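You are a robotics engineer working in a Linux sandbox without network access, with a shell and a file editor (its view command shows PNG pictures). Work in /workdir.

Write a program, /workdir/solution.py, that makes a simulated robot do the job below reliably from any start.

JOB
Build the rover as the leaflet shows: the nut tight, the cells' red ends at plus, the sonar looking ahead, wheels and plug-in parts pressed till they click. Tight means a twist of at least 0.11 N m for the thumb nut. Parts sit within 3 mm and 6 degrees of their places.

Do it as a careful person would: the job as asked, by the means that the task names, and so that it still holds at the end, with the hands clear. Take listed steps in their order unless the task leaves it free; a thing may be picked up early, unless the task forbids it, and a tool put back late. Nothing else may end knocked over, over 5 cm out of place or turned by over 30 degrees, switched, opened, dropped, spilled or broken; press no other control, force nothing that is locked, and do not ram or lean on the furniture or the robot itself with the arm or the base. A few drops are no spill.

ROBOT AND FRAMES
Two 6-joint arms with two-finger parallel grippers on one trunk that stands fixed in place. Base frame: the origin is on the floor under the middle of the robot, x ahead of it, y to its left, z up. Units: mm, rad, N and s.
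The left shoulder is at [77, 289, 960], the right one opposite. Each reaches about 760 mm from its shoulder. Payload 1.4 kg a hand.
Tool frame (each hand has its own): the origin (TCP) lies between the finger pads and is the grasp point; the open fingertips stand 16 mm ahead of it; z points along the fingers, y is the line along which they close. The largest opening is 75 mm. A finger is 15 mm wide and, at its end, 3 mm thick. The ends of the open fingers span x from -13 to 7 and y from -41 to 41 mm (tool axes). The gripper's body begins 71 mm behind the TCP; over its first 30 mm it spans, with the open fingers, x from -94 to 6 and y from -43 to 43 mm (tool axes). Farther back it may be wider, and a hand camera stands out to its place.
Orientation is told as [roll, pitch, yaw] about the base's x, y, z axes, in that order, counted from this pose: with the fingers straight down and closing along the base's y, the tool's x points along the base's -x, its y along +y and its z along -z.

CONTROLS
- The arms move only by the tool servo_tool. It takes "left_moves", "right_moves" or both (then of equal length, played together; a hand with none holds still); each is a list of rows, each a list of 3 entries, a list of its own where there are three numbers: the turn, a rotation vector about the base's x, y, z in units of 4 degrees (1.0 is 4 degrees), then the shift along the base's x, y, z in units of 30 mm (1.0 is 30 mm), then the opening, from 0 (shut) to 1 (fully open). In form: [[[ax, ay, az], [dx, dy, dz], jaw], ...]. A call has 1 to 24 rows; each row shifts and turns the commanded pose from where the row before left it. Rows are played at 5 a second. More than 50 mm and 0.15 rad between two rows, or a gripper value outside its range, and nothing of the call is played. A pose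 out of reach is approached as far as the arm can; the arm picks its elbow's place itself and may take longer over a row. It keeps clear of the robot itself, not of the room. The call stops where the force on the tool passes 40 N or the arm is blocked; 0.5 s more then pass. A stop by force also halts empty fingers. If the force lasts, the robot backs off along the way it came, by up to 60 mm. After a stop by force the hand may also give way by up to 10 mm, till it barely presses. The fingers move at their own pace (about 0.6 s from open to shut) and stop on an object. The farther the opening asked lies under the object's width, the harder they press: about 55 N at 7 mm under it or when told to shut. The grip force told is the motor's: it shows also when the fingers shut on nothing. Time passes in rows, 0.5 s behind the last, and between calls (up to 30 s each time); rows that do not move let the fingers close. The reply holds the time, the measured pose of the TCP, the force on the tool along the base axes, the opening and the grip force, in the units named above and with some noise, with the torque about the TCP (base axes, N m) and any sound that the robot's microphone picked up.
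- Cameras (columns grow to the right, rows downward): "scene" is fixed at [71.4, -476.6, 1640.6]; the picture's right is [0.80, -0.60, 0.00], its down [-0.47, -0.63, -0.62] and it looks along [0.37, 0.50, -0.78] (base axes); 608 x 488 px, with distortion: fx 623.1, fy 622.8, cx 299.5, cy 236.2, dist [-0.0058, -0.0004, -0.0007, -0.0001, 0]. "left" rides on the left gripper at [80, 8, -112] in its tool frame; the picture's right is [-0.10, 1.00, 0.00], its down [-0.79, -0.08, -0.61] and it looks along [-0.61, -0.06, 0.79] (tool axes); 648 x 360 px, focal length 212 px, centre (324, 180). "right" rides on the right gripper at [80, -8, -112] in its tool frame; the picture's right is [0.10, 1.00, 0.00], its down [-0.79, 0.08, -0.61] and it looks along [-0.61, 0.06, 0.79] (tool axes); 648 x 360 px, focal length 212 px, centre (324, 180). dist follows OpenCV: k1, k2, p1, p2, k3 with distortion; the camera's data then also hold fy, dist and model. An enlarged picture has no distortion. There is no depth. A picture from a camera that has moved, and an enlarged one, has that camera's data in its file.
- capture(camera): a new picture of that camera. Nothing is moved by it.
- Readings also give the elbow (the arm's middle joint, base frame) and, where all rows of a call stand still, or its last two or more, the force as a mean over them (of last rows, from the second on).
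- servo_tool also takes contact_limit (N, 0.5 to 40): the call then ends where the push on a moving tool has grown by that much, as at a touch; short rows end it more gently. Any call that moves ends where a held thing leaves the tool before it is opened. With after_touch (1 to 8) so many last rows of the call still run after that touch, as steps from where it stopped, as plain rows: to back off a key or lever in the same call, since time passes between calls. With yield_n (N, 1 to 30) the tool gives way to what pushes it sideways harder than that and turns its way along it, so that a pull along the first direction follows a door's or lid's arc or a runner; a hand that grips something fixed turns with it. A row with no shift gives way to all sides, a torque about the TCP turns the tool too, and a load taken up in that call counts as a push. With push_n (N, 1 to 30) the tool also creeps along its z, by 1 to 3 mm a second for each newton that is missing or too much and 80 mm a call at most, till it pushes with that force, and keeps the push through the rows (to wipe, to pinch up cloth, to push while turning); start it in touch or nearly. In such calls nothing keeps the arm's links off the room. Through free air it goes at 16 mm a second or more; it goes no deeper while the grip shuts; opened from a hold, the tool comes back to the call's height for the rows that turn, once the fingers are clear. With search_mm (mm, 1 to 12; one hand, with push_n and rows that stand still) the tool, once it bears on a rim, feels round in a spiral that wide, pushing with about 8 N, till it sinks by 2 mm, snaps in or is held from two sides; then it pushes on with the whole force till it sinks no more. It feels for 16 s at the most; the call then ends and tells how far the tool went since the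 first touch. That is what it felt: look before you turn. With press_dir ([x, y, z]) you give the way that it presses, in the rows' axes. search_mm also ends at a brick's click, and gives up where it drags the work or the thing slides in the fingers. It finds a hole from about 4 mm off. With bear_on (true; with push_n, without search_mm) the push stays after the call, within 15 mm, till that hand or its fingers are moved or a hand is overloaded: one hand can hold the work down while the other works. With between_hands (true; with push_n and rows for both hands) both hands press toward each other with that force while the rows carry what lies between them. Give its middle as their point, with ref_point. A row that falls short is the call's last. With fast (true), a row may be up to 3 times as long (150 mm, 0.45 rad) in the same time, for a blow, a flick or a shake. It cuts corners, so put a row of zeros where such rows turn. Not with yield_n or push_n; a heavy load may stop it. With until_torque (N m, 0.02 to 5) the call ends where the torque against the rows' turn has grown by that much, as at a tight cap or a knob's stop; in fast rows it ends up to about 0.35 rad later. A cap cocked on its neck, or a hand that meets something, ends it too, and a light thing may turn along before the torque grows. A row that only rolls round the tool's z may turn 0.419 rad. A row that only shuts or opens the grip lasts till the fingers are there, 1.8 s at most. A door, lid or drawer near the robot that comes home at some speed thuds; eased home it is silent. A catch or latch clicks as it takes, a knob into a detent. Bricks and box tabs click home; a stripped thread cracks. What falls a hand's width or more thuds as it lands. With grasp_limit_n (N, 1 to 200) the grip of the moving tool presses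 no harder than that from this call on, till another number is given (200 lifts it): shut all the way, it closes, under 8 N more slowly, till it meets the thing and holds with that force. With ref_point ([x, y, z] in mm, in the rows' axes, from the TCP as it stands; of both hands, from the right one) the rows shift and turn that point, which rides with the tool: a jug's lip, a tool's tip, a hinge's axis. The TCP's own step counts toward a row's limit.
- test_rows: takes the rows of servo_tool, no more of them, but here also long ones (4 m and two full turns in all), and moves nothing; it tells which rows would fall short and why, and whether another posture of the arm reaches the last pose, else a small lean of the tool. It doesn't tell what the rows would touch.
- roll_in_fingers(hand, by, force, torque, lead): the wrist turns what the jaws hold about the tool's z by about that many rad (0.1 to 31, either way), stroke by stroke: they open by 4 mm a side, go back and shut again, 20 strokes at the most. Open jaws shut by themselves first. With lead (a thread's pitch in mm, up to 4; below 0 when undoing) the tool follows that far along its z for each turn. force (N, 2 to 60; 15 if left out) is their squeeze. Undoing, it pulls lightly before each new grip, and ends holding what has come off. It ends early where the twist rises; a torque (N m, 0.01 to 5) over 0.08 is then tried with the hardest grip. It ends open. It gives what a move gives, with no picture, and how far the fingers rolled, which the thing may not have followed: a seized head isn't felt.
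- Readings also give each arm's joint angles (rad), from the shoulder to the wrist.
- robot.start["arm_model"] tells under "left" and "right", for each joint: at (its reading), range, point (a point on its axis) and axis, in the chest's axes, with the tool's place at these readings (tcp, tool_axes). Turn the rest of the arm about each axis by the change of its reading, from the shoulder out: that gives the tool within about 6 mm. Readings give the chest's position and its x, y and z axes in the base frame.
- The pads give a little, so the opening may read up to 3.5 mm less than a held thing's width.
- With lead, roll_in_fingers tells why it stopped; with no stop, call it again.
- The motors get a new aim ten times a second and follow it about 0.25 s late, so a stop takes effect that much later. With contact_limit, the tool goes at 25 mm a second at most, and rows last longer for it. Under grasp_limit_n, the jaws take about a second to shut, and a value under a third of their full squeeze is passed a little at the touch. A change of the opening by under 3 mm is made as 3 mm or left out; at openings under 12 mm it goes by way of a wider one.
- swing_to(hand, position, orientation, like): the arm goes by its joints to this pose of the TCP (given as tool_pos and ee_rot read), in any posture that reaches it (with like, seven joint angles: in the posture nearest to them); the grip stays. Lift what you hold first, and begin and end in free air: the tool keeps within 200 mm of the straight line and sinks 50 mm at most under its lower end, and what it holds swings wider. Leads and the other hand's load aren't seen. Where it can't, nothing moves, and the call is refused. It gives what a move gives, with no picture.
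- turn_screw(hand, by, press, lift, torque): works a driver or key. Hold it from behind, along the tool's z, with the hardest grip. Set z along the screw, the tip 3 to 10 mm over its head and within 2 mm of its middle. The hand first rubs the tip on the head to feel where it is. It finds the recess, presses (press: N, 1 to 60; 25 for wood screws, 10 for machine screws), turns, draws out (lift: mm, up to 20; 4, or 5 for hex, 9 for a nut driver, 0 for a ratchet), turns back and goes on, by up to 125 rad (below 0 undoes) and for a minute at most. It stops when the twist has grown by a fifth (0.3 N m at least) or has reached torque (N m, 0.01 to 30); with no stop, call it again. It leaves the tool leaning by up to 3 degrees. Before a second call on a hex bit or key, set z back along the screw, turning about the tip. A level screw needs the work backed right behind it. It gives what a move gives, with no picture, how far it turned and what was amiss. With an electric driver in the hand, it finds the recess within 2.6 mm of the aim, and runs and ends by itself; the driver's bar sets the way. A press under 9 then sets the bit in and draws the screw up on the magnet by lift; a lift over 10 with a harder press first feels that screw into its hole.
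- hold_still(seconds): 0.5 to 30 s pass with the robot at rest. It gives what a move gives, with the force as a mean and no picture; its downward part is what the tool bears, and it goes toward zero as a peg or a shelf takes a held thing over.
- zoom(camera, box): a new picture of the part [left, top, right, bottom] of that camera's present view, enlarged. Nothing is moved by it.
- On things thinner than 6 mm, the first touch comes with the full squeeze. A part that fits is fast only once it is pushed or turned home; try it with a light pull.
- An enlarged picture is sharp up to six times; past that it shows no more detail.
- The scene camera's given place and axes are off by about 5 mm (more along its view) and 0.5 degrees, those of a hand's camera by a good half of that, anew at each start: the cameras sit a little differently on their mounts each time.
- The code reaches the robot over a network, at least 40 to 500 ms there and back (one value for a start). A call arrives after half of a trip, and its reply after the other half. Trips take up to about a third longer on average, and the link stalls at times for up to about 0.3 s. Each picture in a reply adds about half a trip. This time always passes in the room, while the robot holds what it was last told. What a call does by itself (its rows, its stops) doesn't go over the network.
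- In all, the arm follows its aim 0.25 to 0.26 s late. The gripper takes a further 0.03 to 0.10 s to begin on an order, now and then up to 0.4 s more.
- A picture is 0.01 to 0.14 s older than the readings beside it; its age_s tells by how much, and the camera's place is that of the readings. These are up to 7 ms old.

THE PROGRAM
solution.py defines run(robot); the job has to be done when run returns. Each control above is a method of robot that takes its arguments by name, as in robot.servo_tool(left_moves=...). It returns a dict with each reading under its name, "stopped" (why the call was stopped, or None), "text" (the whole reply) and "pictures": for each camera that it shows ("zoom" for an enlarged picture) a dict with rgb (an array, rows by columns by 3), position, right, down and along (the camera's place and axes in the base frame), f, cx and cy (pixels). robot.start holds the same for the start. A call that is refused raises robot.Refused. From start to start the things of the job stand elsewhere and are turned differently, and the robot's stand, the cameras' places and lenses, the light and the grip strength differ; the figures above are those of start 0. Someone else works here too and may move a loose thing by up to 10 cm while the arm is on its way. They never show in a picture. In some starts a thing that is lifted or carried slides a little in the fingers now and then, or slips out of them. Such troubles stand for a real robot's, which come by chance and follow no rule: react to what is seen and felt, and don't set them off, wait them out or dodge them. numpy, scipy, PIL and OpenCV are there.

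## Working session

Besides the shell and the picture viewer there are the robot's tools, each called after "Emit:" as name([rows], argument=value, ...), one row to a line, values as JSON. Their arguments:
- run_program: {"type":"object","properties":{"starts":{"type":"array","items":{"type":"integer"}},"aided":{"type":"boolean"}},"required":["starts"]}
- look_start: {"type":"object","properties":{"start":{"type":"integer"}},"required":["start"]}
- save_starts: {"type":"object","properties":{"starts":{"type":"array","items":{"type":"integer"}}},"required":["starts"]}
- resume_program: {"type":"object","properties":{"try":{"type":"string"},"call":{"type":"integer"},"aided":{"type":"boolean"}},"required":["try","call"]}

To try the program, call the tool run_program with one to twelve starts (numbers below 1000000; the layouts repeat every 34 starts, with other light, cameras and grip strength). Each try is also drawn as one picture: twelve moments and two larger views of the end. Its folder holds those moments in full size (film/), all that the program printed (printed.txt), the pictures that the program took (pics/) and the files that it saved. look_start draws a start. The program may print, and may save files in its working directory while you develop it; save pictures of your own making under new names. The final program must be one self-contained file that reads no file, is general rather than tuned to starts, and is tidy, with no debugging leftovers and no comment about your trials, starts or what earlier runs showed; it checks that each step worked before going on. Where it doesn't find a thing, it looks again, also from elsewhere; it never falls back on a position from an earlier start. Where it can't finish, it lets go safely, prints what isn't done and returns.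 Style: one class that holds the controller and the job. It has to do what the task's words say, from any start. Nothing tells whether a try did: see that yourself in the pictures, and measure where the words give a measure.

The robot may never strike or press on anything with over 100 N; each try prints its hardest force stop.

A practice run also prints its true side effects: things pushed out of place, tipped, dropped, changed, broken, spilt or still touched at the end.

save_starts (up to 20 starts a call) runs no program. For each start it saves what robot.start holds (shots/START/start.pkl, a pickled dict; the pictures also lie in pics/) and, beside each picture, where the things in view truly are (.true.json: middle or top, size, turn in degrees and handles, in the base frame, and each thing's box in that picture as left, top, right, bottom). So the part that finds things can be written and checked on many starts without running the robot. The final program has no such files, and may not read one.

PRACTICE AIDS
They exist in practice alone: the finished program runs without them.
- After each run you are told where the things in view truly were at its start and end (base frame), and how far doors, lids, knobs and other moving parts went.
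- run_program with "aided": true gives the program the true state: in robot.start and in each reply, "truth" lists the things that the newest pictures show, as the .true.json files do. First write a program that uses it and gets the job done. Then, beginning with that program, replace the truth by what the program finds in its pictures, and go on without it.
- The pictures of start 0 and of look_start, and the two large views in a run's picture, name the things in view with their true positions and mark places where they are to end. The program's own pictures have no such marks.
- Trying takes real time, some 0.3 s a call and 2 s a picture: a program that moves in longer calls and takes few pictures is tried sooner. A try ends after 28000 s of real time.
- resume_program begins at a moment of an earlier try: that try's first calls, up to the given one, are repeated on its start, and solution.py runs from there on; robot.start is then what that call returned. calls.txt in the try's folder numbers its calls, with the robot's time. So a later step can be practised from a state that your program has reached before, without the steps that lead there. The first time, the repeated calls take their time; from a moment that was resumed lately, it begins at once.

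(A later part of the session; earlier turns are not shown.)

```bash
cd /workdir && cat src/b_shapes.py src/d_vision.py src/d_wtints.py src/e_arm.py
```

```text
# ---------------------------------------------------------------- shapes

PAINTS = {
    "table": (150, 165, 125), "deck": (200, 155, 35), "rim": (55, 53, 48), "black": (32, 32, 28),
    "red": (170, 45, 40), "blue": (35, 95, 150), "sky": (40, 130, 200), "purple": (90, 55, 125),
    "green": (45, 115, 55), "orange": (205, 85, 20), "cream": (205, 198, 170), "wood": (175, 130, 80),
    "gold": (165, 125, 35), "steel": (135, 140, 125), "finger": (45, 45, 40), "unsure": (0, 0, 0),
}
PAINT = {name: i for i, name in enumerate(PAINTS)}
PALETTE = np.array(list(PAINTS.values()), float)


def block(size, at=(0, 0, 0), bevel=0.0):
    corners = np.array(list(itertools.product((-1, 1), repeat=3)))
    cuts = bevel * (1 - np.eye(3)) if bevel else [0]
    return np.vstack([corners * (np.divide(size, 2) - cut) for cut in cuts]) + at


def lathe(profile, at=(0, 0, 0), axis=2, sides=32):
    """A body of revolution from (radius, height) pairs."""
    a = np.arange(sides) * 2 * np.pi / sides
    grow = 2 / (1 + np.cos(np.pi / sides))
    rings = [np.c_[grow * r * np.cos(a), grow * r * np.sin(a), np.full(sides, h)] for r, h in profile]
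    return np.roll(np.vstack(rings), axis - 2, axis=1) + at


def plate(width, length, radius, low, high):
    a = np.radians(np.linspace(0, 90, 4))
    arc = np.c_[width / 2 - radius + radius * np.cos(a), length / 2 - radius + radius * np.sin(a)]
    return np.array([(sx * x, sy * y, z) for x, y in arc for sx in (-1, 1) for sy in (-1, 1) for z in (low, high)])


def shape(solids, spacing=0.8):
    """Convex solids, given as (corners, paint), with their faces and with points along their edges."""
    planes, starts, paints, edge_rows = [], [], [], []
    for corners, paint in solids:
        hull = ConvexHull(corners)
        faces = hull.equations
        starts.append(sum(map(len, planes)))
        planes.append(faces[np.unique(faces.round(4) + 0.0, axis=0, return_index=True)[1]])
        paints.append(PAINT[paint])
        for i, others in enumerate(hull.neighbors):
            for k, j in enumerate(others):
                if i < j and faces[i, :3] @ faces[j, :3] < 0.9999:
                    a, b = corners[np.delete(hull.simplices[i], k)]
                    n = max(1, round(np.linalg.norm(b - a) / spacing))
                    points = a + (np.arange(n)[:, None] + 0.5) / n * (b - a)
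                    facts = np.r_[unit(b - a), faces[i, :3], faces[j, :3], PAINT[paint]]
                    edge_rows.append(np.c_[points, np.tile(facts, (n, 1))])
    rows = np.vstack(edge_rows)
    bodies = [corners for corners, _ in solids]
    corners = np.vstack(bodies)
    return SimpleNamespace(
        planes=planes, paints=paints, bodies=bodies, corners=corners[ConvexHull(corners).vertices],
        middles=np.array([(b.min(0) + b.max(0)) / 2 for b in bodies]),
        radii=np.array([np.linalg.norm(np.ptp(b, axis=0)) / 2 for b in bodies]),
        points=rows[:, :3], tangents=rows[:, 3:6], left=rows[:, 6:9], right=rows[:, 9:12],
        paint=rows[:, 12].astype(int))


def cast(world, eye, rays):
    """How far unit rays from the eye go till they meet one of the (shape, pose) pairs, and the paint there."""
    depth, paint = np.full(len(rays), np.inf), np.full(len(rays), PAINT["table"])
    for body, pose in world:
        origin, local = carry(inverse(pose), eye), rays @ pose[:3, :3]
        toward = body.middles - origin
        near = np.sum(toward ** 2, axis=1) - (local @ toward.T) ** 2 < body.radii ** 2
        for k in np.flatnonzero(near.any(axis=0)):
            rows, faces = np.flatnonzero(near[:, k]), body.planes[k]
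            slope = local[rows] @ faces[:, :3].T
            reach = -(faces[:, :3] @ origin + faces[:, 3]) / np.where(slope == 0, 1e-12, slope)
            enter = np.where(slope < 0, reach, -np.inf).max(axis=1)
            leave = np.where(slope >= 0, reach, np.inf).min(axis=1)
            hit = (enter < leave) & (enter > 0) & (enter < depth[rows])
            depth[rows[hit]], paint[rows[hit]] = enter[hit], body.paints[k]
    return depth, paint


# ---------------------------------------------------------------- pictures


def picture(data):
    axes = square(np.array([data["right"], data["down"], data["along"]]).T)
    return SimpleNamespace(rgb=data["rgb"].astype(np.float32), f=data["f"], middle=np.array([data["cx"], data["cy"]]),
                           size=np.array(data["rgb"].shape[1::-1]), pose=frame(data["position"], axes))


def pixels(pic, points):
    """Where points, given in the camera's axes, lie in the picture."""
    return pic.middle + pic.f * points[..., :2] / np.maximum(points[..., 2:], 1.0)


def rays_at(pic, uv):
    flat = (np.asarray(uv, float) - pic.middle) / pic.f
    return unit(np.concatenate([flat, np.ones_like(flat[..., :1])], axis=-1))


def colours_at(image, uv):
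    at = (uv - 0.5).astype(np.float32)
    return cv2.remap(image, at[..., 0], at[..., 1], cv2.INTER_LINEAR, borderMode=cv2.BORDER_REPLICATE)


def within(pic, uv, margin):
    return np.all((uv > margin) & (uv < pic.size - margin), axis=-1)


def edges_seen(pic, body, pose, others=(), most=700):
    """Points on the edges that the camera sees, with the paints on both sides. Poses are in the camera's axes."""
    points = carry(pose, body.points)
    rays = unit(points)
    left, right = body.left @ pose[:3, :3].T, body.right @ pose[:3, :3].T
    facing = np.c_[np.sum(left * rays, axis=1), np.sum(right * rays, axis=1)] < 0
    crease = facing.all(axis=1) & (np.sum(left * right, axis=1) < 0.85)
    keep = np.flatnonzero(((facing[:, 0] != facing[:, 1]) | crease) & (points[:, 2] > 20)
                          & within(pic, pixels(pic, points), 4))
    keep = keep[np.linspace(0, len(keep) - 1, min(len(keep), 3 * most)).astype(int)]
    points, rays, tangents = points[keep], rays[keep], body.tangents[keep] @ pose[:3, :3].T
    across = unit(np.cross(tangents, rays))
    across *= np.sign(np.sum(across * (left + right)[keep], axis=1))[:, None]
    distance = np.linalg.norm(points, axis=1)
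    aside = across * np.maximum(0.3, 1.2 * distance / pic.f)[:, None]
    depth, paint = cast([(body, pose), *others], np.zeros(3),
                        unit(np.vstack([points + 0.02 * across, points - aside, points + aside])))
    depth, (_, inner, outer) = depth.reshape(3, -1), paint.reshape(3, -1)
    crease = crease[keep]
    good = (depth[0] > distance - 0.5) & (inner == body.paint[keep]) & (depth[1] > distance - 3)
    good &= (inner != PAINT["unsure"]) & (outer != PAINT["unsure"]) & (depth[2] > distance - 3)
    plain = np.abs(PALETTE[inner] - PALETTE[outer]).max(axis=1) < 30
    good &= ~plain | (inner == PAINT["steel"]) | (crease & (inner != PAINT["rim"]))
    good = np.flatnonzero(good)
    good = good[np.linspace(0, len(good) - 1, min(len(good), most)).astype(int)]
    uv = pixels(pic, points[good])
    along = unit(pixels(pic, points[good] + 0.1 * tangents[good]) - uv)
    normals = along[:, ::-1] * (1, -1)
    normals *= np.sign(np.sum(normals * (pixels(pic, points[good] + 0.1 * across[good]) - uv), axis=1))[:, None]
    metal = (inner == PAINT["steel"]) | (inner == PAINT["gold"])
    loose = plain | (inner == PAINT["steel"]) | (outer == PAINT["steel"])
    return SimpleNamespace(points=body.points[keep][good], normals=normals, inner=inner[good], outer=outer[good],
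                           loose=loose[good], crease=(crease & plain & ~metal)[good], index=keep[good])


TONES = np.array([[0.25, 0.25, 0.25], [1.0, -1.0, 0.0], [0.45, 0.45, -0.9]])


def edge_strengths(pic, edges, uv, reach):
    """How much the picture, at whole pixel steps across each edge, changes as that edge's paints would have it."""
    steps = np.arange(-reach - 3, reach + 4)
    along = edges.normals[:, ::-1] * (1, -1)
    line = uv[:, None] + steps[None, :, None] * edges.normals[:, None]
    profile = sum(colours_at(pic.rgb, line + k * along[:, None]) for k in (-2, -1, 0, 1, 2)) / 5
    rise = (profile[:, 4:] + profile[:, 3:-1] - profile[:, 1:-3] - profile[:, :-4]) / 2
    level = (profile[:, 4:] + profile[:, :-4]).mean(axis=2) / 2 + 25
    change = rise @ TONES.T
    wanted = unit((PALETTE[edges.outer] - PALETTE[edges.inner]) @ TONES.T)
    size = np.linalg.norm(change, axis=2)
    agree = np.einsum("ijk,ik->ij", change, wanted)
    raw = np.where(edges.loose[:, None], size, np.maximum(agree, 0) ** 2 / (size + 1e-6))
    return raw, raw / level


def edge_offsets(pic, edges, uv, reach):
    """How many pixels outward each edge is found, and how sure that is."""
    raw, strength = edge_strengths(pic, edges, uv, reach)
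    steps = np.arange(-reach, reach + 1)
    peak = (raw[:, 1:-1] >= raw[:, :-2]) & (raw[:, 1:-1] > raw[:, 2:])
    sure = 1 - np.exp(-(strength[:, 1:-1] / 0.15) ** 2)
    merit = peak * np.sqrt(strength[:, 1:-1]) * sure * np.exp(-0.7 * (steps / reach) ** 2)
    best, rows = merit.argmax(axis=1), np.arange(len(uv))
    before, top, after = (raw[rows, best + k] for k in range(3))
    fine = np.clip(0.5 * (after - before) / (2 * top - before - after + 1e-6), -0.5, 0.5)
    return steps[best] + fine, (peak * sure)[rows, best]


def slopes(pic, edges, pose):
    """Pixels that each edge moves outward for each component of a nudge of the pose."""
    points = carry(pose, edges.points)
    pull = np.c_[edges.normals, -np.sum(edges.normals * points[:, :2], axis=1) / points[:, 2]] * pic.f / points[:, 2:]
    return np.c_[pull, np.cross(points - pose[:3, 3], pull)]


def spread(mm, degrees, axes=np.eye(3)):
    """The weight of a guess that is good to so many mm along, and degrees about, the given axes."""
    both = np.kron(np.eye(2), axes)
    return both @ np.diag(np.r_[np.broadcast_to(mm, 3), np.radians(np.broadcast_to(degrees, 3))] ** -2.0) @ both.T


def fit(pic, body, pose, others=(), guess=None, weight=spread(20, 10), reaches=(3, 2, 1.2, 0.7, 0.5, 0.4)):
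    """Lay a shape's edges on those of the picture, seeking them within the reaches (mm) in turn."""
    guess = pose if guess is None else guess
    result = SimpleNamespace(pose=pose, score=0.0, count=0, weight=weight)
    for reach_mm in reaches:
        edges = edges_seen(pic, body, pose, others)
        if len(edges.points) < 12:
            return result
        scale = pic.f / np.median(carry(pose, edges.points)[:, 2])
        reach = max(2, round(reach_mm * scale))
        uv = pixels(pic, carry(pose, edges.points))
        offsets, sure = edge_offsets(pic, edges, uv, reach)
        sure = sure * np.where(edges.crease, 0.4 * (reach_mm < 1), 1)
        rows, step, back = slopes(pic, edges, pose), np.zeros(6), gap(pose, guess)
        for width in (reach, reach / 2, reach / 3, max(0.6, reach / 5)):
            weights = sure / (1 + ((offsets - rows @ step) / width) ** 2) ** 2
            trust = min(1, 60 / len(rows)) / max(0.5, reach / 5) ** 2
            normal = trust * (rows.T * weights) @ rows
            step = np.linalg.solve(normal + weight, trust * rows.T @ (weights * offsets) + weight @ back)
        pose = nudged(pose, step)
    misses = offsets - rows @ step
    matched = sure * np.exp(-0.5 * (misses / max(1.0, 0.2 * scale)) ** 2)
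    outline = ~edges.crease
    return SimpleNamespace(pose=pose, score=matched[outline].sum() / (outline.sum() + 5), count=len(rows),
                           weight=normal, edges=edges, misses=misses, sure=sure)


def slide(pic, body, pose, others=(), reach_mm=15, blur_mm=0.7):
    """Shift a shape across the line of sight to where its outline meets the most edges; gives the pose and a mark."""
    edges = edges_seen(pic, body, pose, others, most=160)
    use = ~edges.crease
    if use.sum() < 10:
        return pose, 0.0
    points = carry(pose, edges.points[use])
    scale = pic.f / np.median(points[:, 2])
    shrink = max(1, round(blur_mm * scale))
    cache = pic.__dict__.setdefault("slopes", {})
    if shrink not in cache:
        small = cv2.GaussianBlur(pic.rgb, (0, 0), 0.8 * shrink)[shrink // 2::shrink, shrink // 2::shrink]
        level = small.mean(axis=2, keepdims=True) + 25
        cache[shrink] = [cv2.Sobel(small, -1, *way) / 4 @ TONES.T.astype(np.float32) / level for way in ((1, 0), (0, 1))]
    by_x, by_y = cache[shrink]
    n = max(1, round(reach_mm * scale / shrink))
    by_x, by_y = (np.pad(g, ((n, n + 1), (n, n + 1), (0, 0))) for g in (by_x, by_y))
    wanted = unit((PALETTE[edges.outer] - PALETTE[edges.inner]) @ TONES.T).astype(np.float32)
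    total = np.zeros((2 * n + 1, 2 * n + 1), np.float32)
    cells = (pixels(pic, points) / shrink).astype(int)
    for (u, v), (nx, ny), tone, loose in zip(cells, edges.normals[use], wanted[use], edges.loose[use]):
        window = np.s_[v:v + 2 * n + 1, u:u + 2 * n + 1]
        change = float(nx) * by_x[window] + float(ny) * by_y[window]
        size = np.sqrt(np.einsum("ijk,ijk->ij", change, change))
        value = 0.7 * size if loose else np.maximum(change @ tone, 0) ** 2 / (size + 1e-6)
        total += value / (value + 0.15)
    v, u = np.unravel_index(total.argmax(), total.shape)
    middle = points.mean(axis=0)
    ray = rays_at(pic, pixels(pic, middle) + (np.array([u, v]) - n) * shrink)
    swing = Rotation.from_rotvec(np.cross(unit(middle), ray)).as_matrix()
    return frame(axes=swing) @ pose, total.max() / (len(cells) + 5)



# How each paint differs from the table in red over green and yellow over blue, the leeway, and its range of brightness.
TINTS = {
    "table": (0.0, 0.0, 0.06, -1.1, 0.5), "wood": (0.27, 0.32, 0.13, -1.2, 0.4), "black": (0.11, -0.06, 0.09, -4, -0.6),
    "cream": (0.13, -0.02, 0.085, -0.6, 1), "gold": (0.35, 1.0, 0.42, -1.3, 1), "red": (1.05, 0.45, 0.42, -2, 1),
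    "orange": (0.85, 1.05, 0.4, -1.5, 1), "green": (-0.55, 0.1, 0.28, -2, 1), "blue": (-0.38, -0.72, 0.3, -1.6, 1),
    "sky": (-0.72, -1.0, 0.36, -1.8, 1), "purple": (0.26, -0.5, 0.23, -1.6, 1),
}


def tints(pic):
    """Red over green, yellow over blue, and brightness, as logarithms."""
    level = np.log(cv2.GaussianBlur(pic.rgb, (0, 0), 1.0) + 6)
    return level @ np.float32([[1, 0.5, 1 / 3], [-1, 0.5, 1 / 3], [0, -1, 1 / 3]])


def commonest_tint(samples, start):
    for radius in (0.09, 0.06, 0.04, 0.04):
        near = samples[np.linalg.norm(samples[:, :2] - start[:2], axis=1) < radius]
        start = np.median(near, axis=0) if len(near) > 50 else start
    return start


def painted(pic, paint):
    """Which pixels have a paint's colour."""
    if not hasattr(pic, "tints"):
        pic.tints = tints(pic)
        pic.tints -= commonest_tint(pic.tints[::4, ::4].reshape(-1, 3), pic.arm.table_tint).astype(np.float32)
    red, yellow, leeway, dark, bright = TINTS[paint]
    level = pic.tints[..., 2]
    return (np.hypot(pic.tints[..., 0] - red, pic.tints[..., 1] - yellow) < leeway) & (level > dark) & (level < bright)


def on_plane(pic, uv, height):
    """Where the rays through pixels meet a level plane."""
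    rays = rays_at(pic, uv) @ pic.pose[:3, :3].T
    return pic.pose[:3, 3] + rays * (height - pic.pose[2, 3]) / np.minimum(rays[..., 2:], -1e-3)


def blobs(pic, mask, height, bridge_mm):
    """The patches of a mask, largest first, each as its points on a level plane and the area that it shows in mm²."""
    n = 2 * round(bridge_mm * pic.f / (pic.pose[2, 3] - height) / 2) + 1
    mask = cv2.morphologyEx(mask.astype(np.uint8), cv2.MORPH_OPEN, np.ones((2, 2), np.uint8))
    count, labels, stats, _ = cv2.connectedComponentsWithStats(cv2.morphologyEx(mask, cv2.MORPH_CLOSE, np.ones((n, n), np.uint8)))
    found = []
    for k in 1 + np.flatnonzero(stats[1:, cv2.CC_STAT_AREA] >= 10):
        uv = np.argwhere(labels == k)[:, ::-1] + 0.5
        points = on_plane(pic, uv, height)
        depth = carry(inverse(pic.pose), points)[:, 2]
        found.append((points, np.sum((depth / pic.f) ** 2 * rays_at(pic, uv)[:, 2])))
    return sorted(found, key=lambda blob: -blob[1])

# ---------------------------------------------------------------- the arms

DOWN = np.diag([-1.0, 1.0, -1.0])
JOINTS = [0, 1, 3, 4, 5, 6]


def arm_geometry(start, side):
    """Link lengths and limits for the angles: heading, shoulder, elbow, wrist pitch, wrist swing and roll."""
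    model = start["arm_model"][side]
    chest = frame(start["chest position"], np.array(start["chest axes"]).T)
    points, axes = carry(chest, model["point"])[JOINTS], np.array(model["axis"])[JOINTS] @ chest[:3, :3].T
    tool = chest @ frame(model["tcp"], square(np.array(model["tool_axes"]).T))
    wrist = points[4] + axes[4] * (axes[4] @ (points[3] - points[4]))
    lengths = np.linalg.norm(np.diff([points[1], points[2], points[3], wrist], axis=0), axis=1)
    arm = SimpleNamespace(root=np.r_[points[0, :2], points[1, 2]], lead=np.linalg.norm((points[1] - points[0])[:2]),
                          lengths=lengths, wrist=carry(inverse(tool), wrist) * (1, 0, 1), base=np.eye(4))
    angles = solve(arm, tool)[0]
    arm.signs = np.sign(np.sum(jacobian(arm, angles)[3:].T * axes, axis=1))
    arm.zero = angles - arm.signs * np.array(model["at"])[JOINTS]
    arm.limits = np.sort(arm.zero[:, None] + arm.signs[:, None] * np.array(model["range"])[JOINTS], axis=1)
    return arm


def solve(arm, tools):
    """The joint angles for tool poses, and by how many mm the arm could stretch farther."""
    tools = inverse(arm.base) @ tools
    x, z = tools[..., :3, 0], tools[..., :3, 2]
    wrist = tools[..., :3, 3] + tools[..., :3, :3] @ arm.wrist - arm.root
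    heading = np.arctan2(wrist[..., 1], wrist[..., 0])
    out = np.stack([np.cos(heading), np.sin(heading), 0 * heading], axis=-1)
    side = np.cross(Z, out)
    swing = np.arcsin(np.clip(np.sum(z * side, axis=-1), -1, 1))
    pitch = np.arctan2(np.sum(z * out, axis=-1), z[..., 2]) % (2 * np.pi)
    plain = np.cos(pitch)[..., None] * out - np.sin(pitch)[..., None] * Z
    roll = np.arctan2(np.sum(np.cross(plain, x) * z, axis=-1), np.sum(plain * x, axis=-1))
    upper, fore, last = arm.lengths
    far, high = np.sum(wrist * out, axis=-1) - arm.lead - last * np.sin(pitch), wrist[..., 2] - last * np.cos(pitch)
    elbow = np.arccos(np.clip((far ** 2 + high ** 2 - upper ** 2 - fore ** 2) / (2 * upper * fore), -1, 1))
    shoulder = np.arctan2(far, high) - np.arctan2(fore * np.sin(elbow), upper + fore * np.cos(elbow))
    angles = np.stack([heading, shoulder, elbow, pitch - shoulder - elbow, swing, roll], axis=-1)
    return angles, upper + fore - np.hypot(far, high)


def links(arm, angles):
    """The tool's pose, and a point on and the direction of each joint's axis."""
    heading, shoulder, elbow, pitch, swing, roll = np.moveaxis(np.asarray(angles, float), -1, 0)[..., None]
    out = np.cos(heading) * X + np.sin(heading) * Y
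    side = np.cross(Z, out)
    points, lean = [arm.root + 0 * out, arm.root + arm.lead * out], 0
    for length, bend in zip(arm.lengths, (shoulder, elbow, pitch)):
        lean = lean + bend
        way = np.sin(lean) * out + np.cos(lean) * Z
        points.append(points[-1] + length * way)
    plain = np.cross(side, way)
    z = np.cos(swing) * way + np.sin(swing) * side
    x = np.cos(roll) * plain + np.sin(roll) * np.cross(z, plain)
    tool = np.zeros(out.shape[:-1] + (4, 4))
    tool[..., :3, :3] = np.stack([x, np.cross(z, x), z], axis=-1)
    tool[..., :3, 3], tool[..., 3, 3] = points[-1] - tool[..., :3, :3] @ arm.wrist, 1
    axes = np.stack([Z + 0 * out, side, side, side, -plain, z], axis=-2)
    return arm.base @ tool, carry(arm.base, np.stack([*points, points[-1]], axis=-2)), axes @ arm.base[:3, :3].T


def jacobian(arm, angles, point=np.zeros(3)):
    """How a point that rides with the tool shifts, and how the tool turns, with each joint."""
    _, joints, axes = links(arm, angles)
    return np.vstack([np.cross(axes, point - joints).T, axes.T])


def swayed(axes, lever):
    """How a point shifts and turns with a nudge, given in some axes, of a body whose origin lies lever behind it."""
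    return np.block([[axes, np.cross(axes.T, lever).T], [np.zeros((3, 3)), axes]])


def bends(arm, angles, trend):
    """How each joint's true angle departs from its reading per unit of its offset, its slack and its sag."""
    elbow = arm.lengths[0] * np.sin(angles[1])
    wrist = elbow + arm.lengths[1] * np.sin(angles[1] + angles[2])
    levers = [0, wrist / 1000 - 0.35, (wrist - elbow) / 1000 - 0.2, np.sin(angles[1:4].sum()), -np.sin(angles[4]), 0]
    return np.c_[np.eye(6), np.diag(trend), np.diag(levers)]


def spheres(arm, angles):
    """Centres and radii of spheres that cover an arm with its hand."""
    tool, joints, axes = links(arm, angles)
    hand = np.einsum("...ij,pj->...pi", tool[..., :3, :3], HAND_SPHERES[:, :3]) + tool[..., None, :3, 3]
    limbs = [joints[..., k, :] * (1 - share) + joints[..., k + 1, :] * share for k in (1, 2) for share in (0.25, 0.5, 0.75, 1)]
    limbs = np.stack([*limbs, joints[..., 4, :], joints[..., 4, :] + 62 * axes[..., 4, :]], axis=-2)
    return np.concatenate([hand, limbs], axis=-2), np.r_[HAND_SPHERES[:, 3], [45] * 9, 38]


def clearance(arm, angles, other, other_angles):
    """For each of an arm's postures, how near it comes to the other arm in any of that one's."""
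    (mine, radii), theirs = spheres(arm, angles), spheres(other, other_angles)[0]
    reach = np.linalg.norm(mine[:, None, :, None] - theirs[None, :, None], axis=-1) - radii[:, None] - radii
    return reach.min(axis=(1, 2, 3))


def read_tool(reading, side):
    return frame(reading[side + "_tool_pos"], Rotation.from_euler("xyz", reading[side + "_ee_rot"]).as_matrix() @ DOWN)


# ---------------------------------------------------------------- the map of the table

CELL_MM, MAP_CORNER, MAP_SHAPE = 2.0, np.array([0.0, -800.0]), (500, 800)
MAP_PLACES = np.dstack([*(np.indices(MAP_SHAPE) + 0.5) * CELL_MM + MAP_CORNER[:, None, None], np.zeros(MAP_SHAPE)])


def cells_of(points):
    return tuple(np.clip(((points[..., k] - MAP_CORNER[k]) / CELL_MM).astype(int), 0, MAP_SHAPE[k] - 1) for k in (0, 1))


def stamp(heights, body, pose):
    """Raise the map to the top of each of a shape's solids."""
    for corners in body.bodies:
        points = carry(pose, corners)
        outline = cv2.convexHull(((points[:, 1::-1] - MAP_CORNER[::-1]) / CELL_MM * 16 - 8).astype(np.int32))
        low = np.maximum(outline[:, 0].min(axis=0) // 16 - 1, 0)
        high = np.maximum(outline[:, 0].max(axis=0) // 16 + 2, 0)
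        window = heights[low[1]:high[1], low[0]:high[0]]
        if window.size:
            mask = cv2.fillConvexPoly(np.zeros(window.shape, np.uint8), outline - 16 * low, 1, shift=4)
            window[mask > 0] = np.maximum(window[mask > 0], points[:, 2].max())


def grown(image, mm):
    n = 2 * round(mm / CELL_MM) + 1
    return cv2.dilate(image, cv2.getStructuringElement(cv2.MORPH_ELLIPSE, (n, n)))


def headroom(heights, poses, points):
    """How far the lowest of the points stays above the map, for each of the poses."""
    placed = np.einsum("nij,pj->npi", poses[:, :3, :3], points, optimize=True) + poses[:, None, :3, 3]
    return (placed[..., 2] - heights[cells_of(placed)]).min(axis=1, initial=np.inf)


# ---------------------------------------------------------------- ways to hold a part


def upward(pose):
    """The part's own axis that points most nearly up."""
    k = np.argmax(np.abs(pose[2, :3]))
    return np.eye(3)[k] * np.sign(pose[2, k])


def lowest(kind, up):
    return (kind.shape.corners @ up).min()


def tidied(kind, pose):
    """Of the poses in which a part looks the same, one with a side up that is listed for its kind."""
    axes = pose[:3, :3]
    if kind.round_about is not None and abs(axes[2, kind.round_about]) < 0.7:
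        axis = np.eye(3)[kind.round_about]
        up = next(rest for rest in kind.rests if rest @ axis == 0)
        axes = axes @ turn(axis, np.degrees(np.arctan2(np.cross(up, axes[2]) @ axis, up @ axes[2])))
    options = [frame(pose[:3, 3], axes @ alike) for alike in kind.alike]
    return next((p for rest in kind.rests for p in options if upward(p) @ rest > 0.5), options[0])


def variants(kind, pose):
    """The poses in which a part looks the same and has the same side up."""
    up = upward(pose)
    return np.array([pose @ frame(axes=alike) for alike in kind.alike if up @ alike @ up > 0.999])


def lying(kind, up, place, heading):
    """The pose of a part that rests with one of its axes up."""
    other = np.roll(np.abs(up), 1)
    return frame(place - lowest(kind, up) * Z, turn(Z, heading) @ np.array([other, np.cross(up, other), up]))


def way_in(kind, seat):
    """The way, in the chassis's axes, that a part goes into its seat."""
    return -np.sign(seat[0, 3]) * X if kind is WHEEL else -Z


def holds(kind, first_up, second_up, seating):
    """Tool poses in a part's frame, with the width held, that suit it with the one and with the other side up."""
    result = []
    for k in kind.grips if seating else kind.table_grips:
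        across = np.eye(3)[k]
        if across @ first_up or across @ second_up:
            continue
        for degrees in range(-54, 55, 3 if first_up @ second_up == 0 else 6):
            z = turn(across, degrees) @ -first_up
            tilts = angle(z, -first_up), angle(z, -second_up)
            if tilts[1] > (kind.lean if seating else 55):
                continue
            tip = z * kind.depth
            for up, tilt, rim in zip((first_up, second_up), tilts, (0, kind.rim * seating)):
                tip = tip + up * max(0, lowest(kind, up) + rim + 2 + 6 * np.sin(np.radians(tilt)) - tip @ up)
            for y in (across, -across):
                pose = frame(tip, np.array([np.cross(y, z), y, z]).T) @ frame(-TIP)
                result.append(SimpleNamespace(pose=pose, width=kind.size[k], tilts=tilts))
    return result
```

```bash
cd /workdir && cat src/f_motion.py src/g_see.py
```

```text
# ---------------------------------------------------------------- the controller and the job

STIFFNESS = np.array([80e3, 80e3, 80e3, 10e3, 10e3, 10e3])
FRICTION = np.array([[-0.004, -0.025, -0.011, -0.008, -0.010, -0.007], [0.004, 0.020, 0.008, 0.008, 0.010, 0.008]])
JERKS = np.array([0.003, 0.003, 0.006, 0.002, 0.0013, 0.002])
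JOINT_CHOICES = np.array(list(itertools.product((0, 1), repeat=6))[1:])
WRIST = np.arange(6) > 2
SLACK = np.array([-0.0025, -0.0005, -0.0005, -0.0008, -0.0015, -0.0007])
SAG = np.array([0, 0.025, 0.025, 0.011, 0.009, 0])
CHASSIS_SLOTS = np.s_[60:64]
FOLDED = np.array([0.0, -0.1, 1.75, 1.25, 0.0, 0.0])
FULL_OPENING = 75.0


class Setback(Exception):
    """A step that did not work and may be tried again."""


class RoverBuilder:
    """Builds the rover with two soft arms, steering by the cameras on the hands."""

    def __init__(self, robot):
        self.robot, self.reading, self.heard = robot, dict(robot.start), ""
        self.arms = [arm_geometry(robot.start, side) for side in ("left", "right")]
        for k, (arm, side) in enumerate(zip(self.arms, ("left", "right"))):
            arm.side, arm.as_read = side, arm_geometry(robot.start, side)
            arm.joint_slots, arm.mount_slots, arm.base_slots = (np.s_[30 * k + a:30 * k + b] for a, b in ((0, 18), (18, 24), (24, 30)))
            arm.aim, arm.opening, arm.load, arm.trend = read_tool(robot.start, side), FULL_OPENING, None, np.zeros(6)
            arm.lens = picture(robot.start["pictures"][side])
            arm.mount, arm.table_tint = inverse(arm.aim) @ arm.lens.pose, None
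            arm.home = FOLDED + (np.sign(arm.root[1]) * 0.75, 0, 0, 0, 0, 0)
        # What is learnt on the way: the errors of each arm's joints, camera and base, then where the chassis lies.
        self.adopt(np.r_[np.tile(np.r_[np.zeros(6), SLACK, SAG, np.zeros(10), -0.013, 0], 2), 500, 0, 740, 0])
        doubts = np.r_[[0.012] * 3, [0.05] * 3, [0.001] * 6, 0.6 * SAG, [3] * 3, [0.005] * 3, [5] * 3, 0.005, 0.007, 0]
        causes = np.diag(np.r_[doubts, doubts, 100, 100, 20, 1])
        # A wrist that is out of true shows less at the fingertips than its lever would have it.
        causes[[24, 54], [3, 33]] = 250 * doubts[3]
        self.doubt = causes @ causes.T
        self.chassis, self.parts, self.random = np.eye(4), [], np.random.default_rng(0)
        self.ground = np.where(MAP_PLACES[..., 0] > 480, 300, 100).astype(np.float32)
        self.bare, self.board = np.zeros((2, *MAP_SHAPE), bool)

    # ------------------------------------------------------------ where the hands are

    def adopt(self, learnt):
        self.learnt = learnt
        for arm in self.arms:
            arm.base = nudged(frame(arm.root), learnt[arm.base_slots]) @ frame(-arm.root)

    def motors(self, arm):
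        return arm.zero + arm.signs * np.array(self.reading[arm.side + "_joint angles"])[JOINTS]

    def command(self, arm):
        return solve(arm.as_read, arm.aim)[0]

    def bend(self, arm, angles, trend):
        return bends(arm, angles, trend) @ self.learnt[arm.joint_slots]

    def joints(self, arm):
        """The true joint angles."""
        motors = self.motors(arm)
        return motors + self.bend(arm, motors, arm.trend)

    def tool(self, arm):
        return links(arm, self.joints(arm))[0]

    def mount(self, arm):
        return nudged(arm.mount, self.learnt[arm.mount_slots])

    def width(self, arm):
        return self.reading[arm.side + "_width"]

    def force(self, arm):
        return np.array(self.reading.get(arm.side + "_mean force", self.reading[arm.side + "_wrist_force"]))

    def table(self):
        return self.learnt[CHASSIS_SLOTS][2]

    def feasible(self, arm, tools):
        """The true joint angles for tool poses, and how many rad they keep from the joints' ends and full stretch."""
        angles = solve(arm, tools)[0]
        motors = angles - self.learnt[arm.joint_slots][:6]
        room = np.minimum(motors - arm.limits[:, 0], arm.limits[:, 1] - motors).min(axis=-1)
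        return angles, np.minimum(room, np.minimum(motors[..., 2], angles[..., 2]) - 0.25)

    # ------------------------------------------------------------ moving

    def note(self, reply):
        self.reading = reply
        self.heard += str(reply.get("heard", ""))

    def send(self, commands, still=0, **options):
        """Play equally long lists of joint commands, given as (arm, list) pairs, and then rows that stand still."""
        rows = {}
        for arm, angles in commands:
            allowed = np.clip(np.reshape(angles, (-1, 6)), arm.limits[:, 0] + 0.03, arm.limits[:, 1] - 0.03)
            allowed[:, 2] = np.maximum(allowed[:, 2], 0.15)
            aims = [arm.aim, *links(arm.as_read, allowed)[0]]
            rows[arm.side] = [gap(a, b) for a, b in zip(aims, aims[1:])] + [np.zeros(6)] * still
        steps = np.array(list(rows.values()))
        sizes = np.maximum(np.linalg.norm(steps[..., :3], axis=-1) / 48, np.linalg.norm(steps[..., 3:], axis=-1) / 0.145)
        cuts = np.maximum(1, np.ceil(sizes.max(axis=0))).astype(int)
        steps = np.repeat(steps / cuts[:, None], cuts, axis=1)
        for first in range(0, steps.shape[1], 24):
            moves = {}
            for (arm, _), part in zip(commands, steps[:, first:first + 24]):
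                moves[arm.side + "_moves"] = [[(s[3:] / np.radians(4)).tolist(), (s[:3] / 30).tolist(),
                                               arm.opening / FULL_OPENING] for s in part]
                arm.aim = functools.reduce(nudged, part, arm.aim)
            self.note(self.robot.servo_tool(**moves, **options))
            if self.reading["stopped"]:
                self.halted([arm for arm, _ in commands])

    def halted(self, arms):
        reason = self.reading["stopped"]
        for arm in arms:
            if arm.load and arm.load.seat is not None:
                arm.opening, arm.load = min(FULL_OPENING, self.width(arm) + 9), None
                self.note(self.robot.servo_tool(**{arm.side + "_moves": [[[0, 0, 0], [0, 0, 0], arm.opening / FULL_OPENING]] * 3}))
            self.free(arm)
        raise Setback(reason)

    def free(self, arm):
        """After a call that leaves the commanded pose unknown: rise into free air and command a known one."""
        for _ in range(4):
            low = read_tool(self.reading, arm.side)[2, 3]
            rise = [[[0, 0, 0], [0, 0, 0.5], arm.opening / FULL_OPENING]] * 4
            self.note(self.robot.servo_tool(**{arm.side + "_moves": rise}))
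            if read_tool(self.reading, arm.side)[2, 3] > low + 30:
                break
        arm.aim = read_tool(self.reading, arm.side)
        self.swing(arm, self.motors(arm))

    def swing(self, arm, motors):
        """Command joint angles outright. Rows only add to the commanded pose, which so drifts over time."""
        aim = links(arm.as_read, motors)[0]
        orientation = Rotation.from_matrix(aim[:3, :3] @ DOWN).as_euler("xyz")
        try:
            self.note(self.robot.swing_to(hand=arm.side, position=aim[:3, 3].tolist(), orientation=orientation.tolist(),
                                          like=list(self.reading[arm.side + "_joint angles"])))
            arm.aim = aim
        except self.robot.Refused:
            pass

    def eased(self, arm):
        """The command that holds the arm where it is, with no heavy joint about to slip."""
        motors = self.motors(arm)
        return np.clip(self.command(arm), *motors + FRICTION * (2, 0.6, 0.6, 0.8, 2, 2))

    def commands(self, arm, path):
        """Commands that take the joints along a path of true angles, leading each by what its friction needs.

        The first of them only takes up the friction, so that the joints set off together.
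        """
        here, command, result = self.joints(arm), self.eased(arm), []
        for angles in path:
            moving = np.abs(angles - here) > 0.0003
            arm.trend = np.where(moving, np.sign(angles - here), arm.trend)
            for at in [angles] if result else [here, angles]:
                lead = np.where(arm.trend > 0, FRICTION[1], FRICTION[0]) - self.bend(arm, at - self.learnt[arm.joint_slots][:6], arm.trend)
                command = np.where(moving, at + lead, command)
                result.append(command)
            here = np.where(moving, angles, here)
        return result

    def straight(self, arm, goal, step):
        """True joint angles along the straight way to a tool pose, at most step mm apart."""
        start = self.tool(arm)
        way = gap(start, goal)
        n = int(max(np.linalg.norm(way[:3]) / step, np.linalg.norm(way[3:]) / 0.1)) + 1
        return solve(arm, np.array([nudged(start, way * (k + 1) / n) for k in range(n)]))[0]

    def follow(self, arm, path, still=2):
        self.send([(arm, self.commands(arm, path))], still)

    def glide(self, arm, goal, step=12, still=2):
        self.follow(arm, self.straight(arm, goal, step), still)

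    def best_step(self, arm, point, miss, weights):
        """The joint step against a miss at a point. The joints move in jerks, so only those that help are used."""
        effects = JOINT_CHOICES[:, None] * (weights @ jacobian(arm, self.joints(arm), point))
        normal = effects.transpose(0, 2, 1) @ effects + 80 * np.eye(6)
        steps = -np.linalg.solve(normal, (weights @ miss @ effects)[..., None])[..., 0]
        left = np.sum((weights @ miss + np.einsum("nij,nj->ni", effects, steps)) ** 2, axis=1)
        return steps[np.argmin(left + np.sum((effects * JERKS) ** 2, axis=(1, 2)) + 80 * np.sum(steps ** 2, axis=1))]

    def trim(self, arm, measure, point, way, mm, along, tries=9):
        """Correct a miss at a point of the tool till it is within mm beside a way and along it.

        The wrist's joints always take a run-up from the same side, so that their friction is the same each time.
        """
        weights, marks, boost = 32 * np.eye(6), np.full(6, np.nan), np.zeros(6)
        weights[:3, :3] = np.eye(3) - (1 - min(0.6, mm / along)) * np.outer(way, way)
        for leeway in np.linspace(1, 2, tries):
            miss = measure() / leeway
            if np.linalg.norm(np.cross(miss[:3], way)) < mm and abs(miss[:3] @ way) < along and np.linalg.norm(miss[3:]) < 0.035:
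                return True
            before, miss = self.joints(arm), miss * leeway
            step = self.best_step(arm, carry(self.tool(arm), point), miss, weights)
            fine, wrist = np.abs(step).max() < 0.025, WRIST & (np.abs(step) > 0.0004)
            ends = self.commands(arm, [before + step + np.sign(step) * boost])
            rows = np.linspace(*ends, int(np.linalg.norm(miss[:3]) / 4) + 3)
            if fine:
                fresh = self.motors(arm) + step + FRICTION[1]
                marks = np.where(wrist, np.where(np.isnan(marks), fresh, marks + step), marks)
                run_up = np.c_[[1, 1, 0.3, 0.1, 0]] * (FRICTION[0] - FRICTION[1] - 0.004 - np.maximum(step, 0))
                rows = np.where(wrist, marks + run_up, ends[0] + np.c_[[0, 0, 0.4, 0.8, 1]] * (ends[1] - ends[0]))
                arm.trend = np.where(wrist, 1.0, arm.trend)
            else:
                marks[:] = np.nan
            self.send([(arm, rows)], 1)
            boost = (boost + 0.003) * (~WRIST & (step != 0) & ((self.joints(arm) - before) * step < 0.25 * step ** 2))
        return False

    def settle(self, arm, goal, mm=1.5, along=2.0):
        """Come down to a tool pose by the arm's own readings."""
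        if apart(self.tool(arm), goal)[0] > 10:
            self.glide(arm, shifted(goal, 2 * Z), 10)
        self.trim(arm, lambda: gap(goal @ frame(TIP), self.tool(arm) @ frame(TIP)), TIP, -Z, mm, along, 5)

    def dipping(self, arm, point):
        """The way that a point goes when the shoulder alone lowers it, which is the steadiest move of the arm."""
        return unit(jacobian(arm, self.joints(arm), point)[:3, 1])

    def dip(self, arm, mm):
        angles = self.joints(arm)
        step = mm / np.linalg.norm(jacobian(arm, angles, self.tool(arm)[:3, 3])[:3, 1])
        self.follow(arm, angles + np.linspace(0, step, 4)[1:, None] * np.eye(6)[1])

    def grip(self, arm, opening, **options):
        still = 3 if abs(opening - self.width(arm)) < 15 and not options else 6
        arm.opening = float(np.clip(opening, 0, FULL_OPENING))
        self.send([(arm, [])], still, **options)

    def joint_path(self, arm, corners):
        """Joint angles through the corners, spaced so that each is one row from the last."""
        path = []
        for a, b in zip(corners, corners[1:]):
            tools = links(arm, np.linspace(a, b, 9))[0]
            mm, degrees = np.max([apart(p, q) for p, q in zip(tools, tools[1:])], axis=0) * 8
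            path += list(np.linspace(a, b, int(max(mm / 40, degrees / 7.5)) + 2)[1:])

    def travel(self, arm, goal, still=2):
        """Go through free air to true joint angles, drawing the arm up and in as far as the things on the way need."""
        other = self.partner(arm)
        if np.abs(self.joints(other) - other.home).max() > 0.15:
            self.route(other, other.home, 0)
        self.route(arm, goal, still)

    def partner(self, arm):
        return self.arms[arm is self.arms[0]]

    def route(self, arm, goal, still):
        start, heights, other = self.joints(arm), grown(self.heights(), 14), self.partner(arm)
        points = np.vstack(hand_points(max(arm.opening, self.width(arm))))
        if arm.load:
            points = np.vstack([points, carry(arm.load.held, arm.load.kind.shape.corners[::3])])

        def room(path):
            tools, joints, _ = links(arm, path)
            wrists = joints[:, 3:5] - 60 * Z
            return np.min([headroom(heights, tools, points), (wrists[..., 2] - heights[cells_of(wrists)]).min(axis=1),
                           clearance(arm, path, other, self.joints(other)[None])], axis=0)

        def drawn(angles, share):
            return angles + share * (FOLDED - angles) * (0, 1, 1, 1, share, 0)

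        enough, best = min(20, room(np.array([start, goal])).min() - 2), None
        for share in (0, 0.1, 0.2, 0.35, 0.5, 0.75, 1):
            path = self.joint_path(arm, [start, drawn(start, share), drawn(goal, share), goal] if share else [start, goal])
            rooms = room(np.vstack([path, (path[1:] + path[:-1]) / 2]))
            mark = min(rooms.min() - enough, np.percentile(rooms, 40) - (20 if len(path) > 4 else enough))
            if best is None or mark > best[0]:
                best = mark, path
            if mark >= 0:
                break
        self.swing(arm, self.command(arm))
        self.follow(arm, best[1], still)

    def lift(self, arm, mm):
        """Rise straight up, as far toward mm as the arm reaches."""
        tool = self.tool(arm)
        goals = np.array([shifted(tool, h * Z) for h in np.linspace(mm, 0.25 * mm, 4)])
        self.glide(arm, goals[np.argmax(self.feasible(arm, goals)[1] > -0.05)], 10, 0)

    def pushing(self, arm, angles, point, force):
        """What to add to the commands for the hand to push with a force at a point."""
        return force @ jacobian(arm, angles, point)[:3] / STIFFNESS

    def heights(self, without=None):
        """A map of how high things stand."""
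        heights = self.ground + np.float32(self.table())
        stamp(heights, CHASSIS, self.chassis)
        for part in self.parts:
            if part is not without and not any(arm.load is part for arm in self.arms):
                stamp(heights, part.kind.shape, self.pose_of(part))
        return heights

    def pose_of(self, part):
        return part.pose if part.seat is None else self.chassis @ part.seat

    # ------------------------------------------------------------ looking

    def photo(self, arm, point, span):
        """An enlarged picture that shows about span mm round a point."""
        camera = self.tool(arm) @ self.mount(arm)
        local = carry(inverse(camera), point)
        half = arm.lens.size / 2 / np.clip(arm.lens.size[1] * local[2] / (arm.lens.f * span), 1, 6)
        middle = np.clip(pixels(arm.lens, local), half, arm.lens.size - half)
        return self.snap(arm, np.r_[middle - half, middle + half])

    def snap(self, arm, box):
        reply = self.robot.zoom(camera=arm.side, box=[int(round(side)) for side in box])
        self.reading = {**self.reading, **reply}
        pic = picture(reply["pictures"]["zoom"])
        pic.arm, pic.motors, pic.trend = arm, self.motors(arm), arm.trend
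        pic.fingers = finger_shape(round(self.width(arm) + (1.5 if arm.load else 0), 1))
        self.place_camera(pic)
        return pic

    def place_camera(self, pic):
        pic.joints = pic.motors + self.bend(pic.arm, pic.motors, pic.trend)
        pic.tool = links(pic.arm, pic.joints)[0]
        pic.pose = pic.tool @ self.mount(pic.arm)

    def scenery(self, pic, without=None):
        """All known things but one, with their poses in the camera's axes."""
        things = [(pic.fingers, pic.tool)] + ([] if without is CHASSIS else [(CHASSIS, self.chassis)])
        for part in self.parts:
            if part is not without:
                holder = next((arm for arm in self.arms if arm.load is part), None)
                things.append((part.kind.shape, self.tool(holder) @ part.held if holder else self.pose_of(part)))
        return [(body, inverse(pic.pose) @ pose) for body, pose in things]

    def match(self, pic, body, pose, others, mm, degrees, axes=np.eye(3), seek=0.0, turns=(0,)):
        """Fit a shape that is guessed to within so many mm and degrees.

        It is first sought up to seek mm off in the picture, with each of the turns about the vertical.
        """
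        start = guess = inverse(pic.pose) @ pose
        if seek:
            tries = [slide(pic, body, inverse(pic.pose) @ nudged(pose, np.r_[0, 0, 0, np.radians(by) * Z]), others, seek,
                           max(0.7, seek / 35)) for by in turns]
            start = max(tries, key=lambda tried: tried[1])[0]
        reaches = (5, 3, 3, 2, 1.2, 0.7, 0.5, 0.4)[0 if len(turns) > 1 else 2:]
        weight = spread(mm, degrees, pic.pose[:3, :3].T @ axes)
        result = fit(pic, body, start, others, guess, weight, reaches)
        for _ in range(10):
            if not 0.2 < result.score < 0.68:
                break
            jolt = self.random.multivariate_normal(np.zeros(6), np.linalg.inv(weight + spread(1.3, 5)))
            result = max(result, fit(pic, body, nudged(result.pose, jolt), others, guess, weight, (1.2, 0.7, 0.5, 0.4)),
                         key=lambda fitted: fitted.score)
        result.local, result.pose = result.pose, pic.pose @ result.pose
        return result

    def update(self, residual, noise):
        """Kalman step on what is learnt; residual() gives what a measurement misses by, and the slopes of that."""
        prior = self.learnt.copy()
        for _ in range(4):
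            miss, slopes_ = residual()
            miss, total = miss + slopes_ @ (self.learnt - prior), slopes_ @ self.doubt @ slopes_.T + noise
            gain = np.linalg.solve(total, slopes_ @ self.doubt).T
            self.adopt(prior + gain @ miss)
        if miss @ np.linalg.solve(total, miss) > 45:
            self.adopt(prior)
            return False
        self.doubt -= gain @ total @ gain.T
        return True

    def learn_mount(self, arm):
        """Find where the camera sits on the hand from the outline of the fingers."""
        for _ in range(2):
            pic = self.photo(arm, carry(self.tool(arm), (0, 0, -12)), 85)
            seen = self.match(pic, pic.fingers, pic.tool, [], 4, 0.4, seek=9)
            if seen.score > 0.55:
                break
        else:
            return False
        mount = inverse(seen.local)
        lever = swayed(mount[:3, :3], mount[:3, 3])
        noise = lever @ np.linalg.inv(seen.weight + spread(10, 2)) @ lever.T + np.linalg.inv(spread(0.2, 0.05))
        return self.update(lambda: (gap(self.mount(arm), mount), np.eye(len(self.learnt))[arm.mount_slots]), noise)

    def resting_chassis(self):
        *place, heading = self.learnt[CHASSIS_SLOTS]
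        return frame(place, turn(Z, np.degrees(heading)))

    def loosen_chassis(self, mm, degrees):
        self.doubt[[60, 61, 63], [60, 61, 63]] += np.array([mm, mm, np.radians(degrees)]) ** 2

    def learn_from_chassis(self, pic, seen):
        """The chassis lies flat on the table, so each sight of it tells how the arm's readings err."""
        arm = pic.arm

        def residual():
            self.place_camera(pic)
            pose, slopes_ = pic.pose @ seen.local, np.zeros((6, len(self.learnt)))
            slopes_[:, arm.joint_slots] = jacobian(arm, pic.joints, pose[:3, 3]) @ bends(arm, pic.motors, pic.trend)
            slopes_[:, arm.mount_slots] = swayed(pic.tool[:3, :3], pose[:3, 3] - pic.pose[:3, 3])
            slopes_[:, arm.base_slots] = swayed(np.eye(3), pose[:3, 3] - carry(arm.base, arm.root))
            slopes_[:, CHASSIS_SLOTS] = -np.eye(6)[:, [0, 1, 2, 5]]
            return gap(pose, self.resting_chassis()), slopes_

        both, wobble = np.kron(np.eye(2), pic.pose[:3, :3]), 0.0012 * jacobian(arm, pic.joints, seen.pose[:3, 3])
        noise = both @ np.linalg.inv(seen.weight / 2 + spread(50, 20)) @ both.T + wobble @ wobble.T
        noise += np.linalg.inv(spread(0.2, 0.05))
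        if not self.update(residual, noise):
            self.loosen_chassis(100, 60)
            self.update(residual, noise)
        self.place_camera(pic)
        self.chassis = pic.pose @ seen.local

    def see_chassis(self, pic, mm=3.0, degrees=1.0):
        others = self.scenery(pic, CHASSIS)
        seen = self.match(pic, CHASSIS, self.chassis, others, mm, degrees, seek=2.5 * mm,
                          turns=3 * np.arange(-(degrees // 2), degrees // 2 + 1))
        if seen.score > 0.6 and seen.count > 150:
            self.learn_from_chassis(pic, seen)
            return True
        return False

    def viewpoints(self, arm, target, near, far, count=4000):
        """Joint angles and camera poses, drawn at random, from which a point is seen clear of the fingers."""
        draw = self.random.uniform
        axes = Rotation.from_euler("ZYX", draw((-180, -50, -20), (180, 50, 20), (count, 3)), degrees=True).as_matrix() @ DOWN
        mount = self.mount(arm)
        sight = np.einsum("nij,nj->ni", axes @ mount[:3, :3], unit(draw((-0.3, -0.55, 1), (0.3, -0.3, 1), (count, 3))))
        tools = np.tile(np.eye(4), (count, 1, 1))
        tools[:, :3, :3], tools[:, :3, 3] = axes, target - sight * draw(near, far, (count, 1)) - axes @ mount[:3, 3]
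        angles, room = self.feasible(arm, tools)
        good = (room > 0.2) & (sight[:, 2] < -0.3) & (tools[:, 0, 3] > 200) & (np.abs(angles[:, 0]) < 1.15)
        good[good] = headroom(grown(self.heights(), 20), tools[good], np.vstack(hand_points(FULL_OPENING))) > 30
        return angles[good], tools[good] @ mount

    def calibrate(self, arm, views=6):
        """Look at the chassis in postures that differ in every joint."""
        taken, seen = [], 0
        for _ in range(views + 4):
            angles, cameras = self.viewpoints(arm, self.chassis[:3, 3], 220, 420)
            steep = unit(cameras[:, :3, 3] - self.chassis[:3, 3])[:, 2] > 0.55
            novelty = np.min([np.linalg.norm((angles - old) * (1, 1.5, 1, 1.5, 1.5, 0.6), axis=1) for old in taken]
                             or [-np.linalg.norm(angles - FOLDED, axis=1)], axis=0)
            taken.append(angles[np.argmax(np.minimum(novelty, 1.2) + 9 * steep - 0.2 * np.abs(angles - self.joints(arm)).max(axis=1))])
            self.travel(arm, taken[-1], 3)
            rough = np.sqrt(self.doubt[arm.joint_slots, arm.joint_slots][3, 3]) * 400 + 3
            pic = self.photo(arm, self.chassis[:3, 3], 260)
            if self.see_chassis(pic, rough, rough / 4):
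                seen += 1
                self.learn_tint(pic)
            if seen == views:
                break
        return seen >= 3
```

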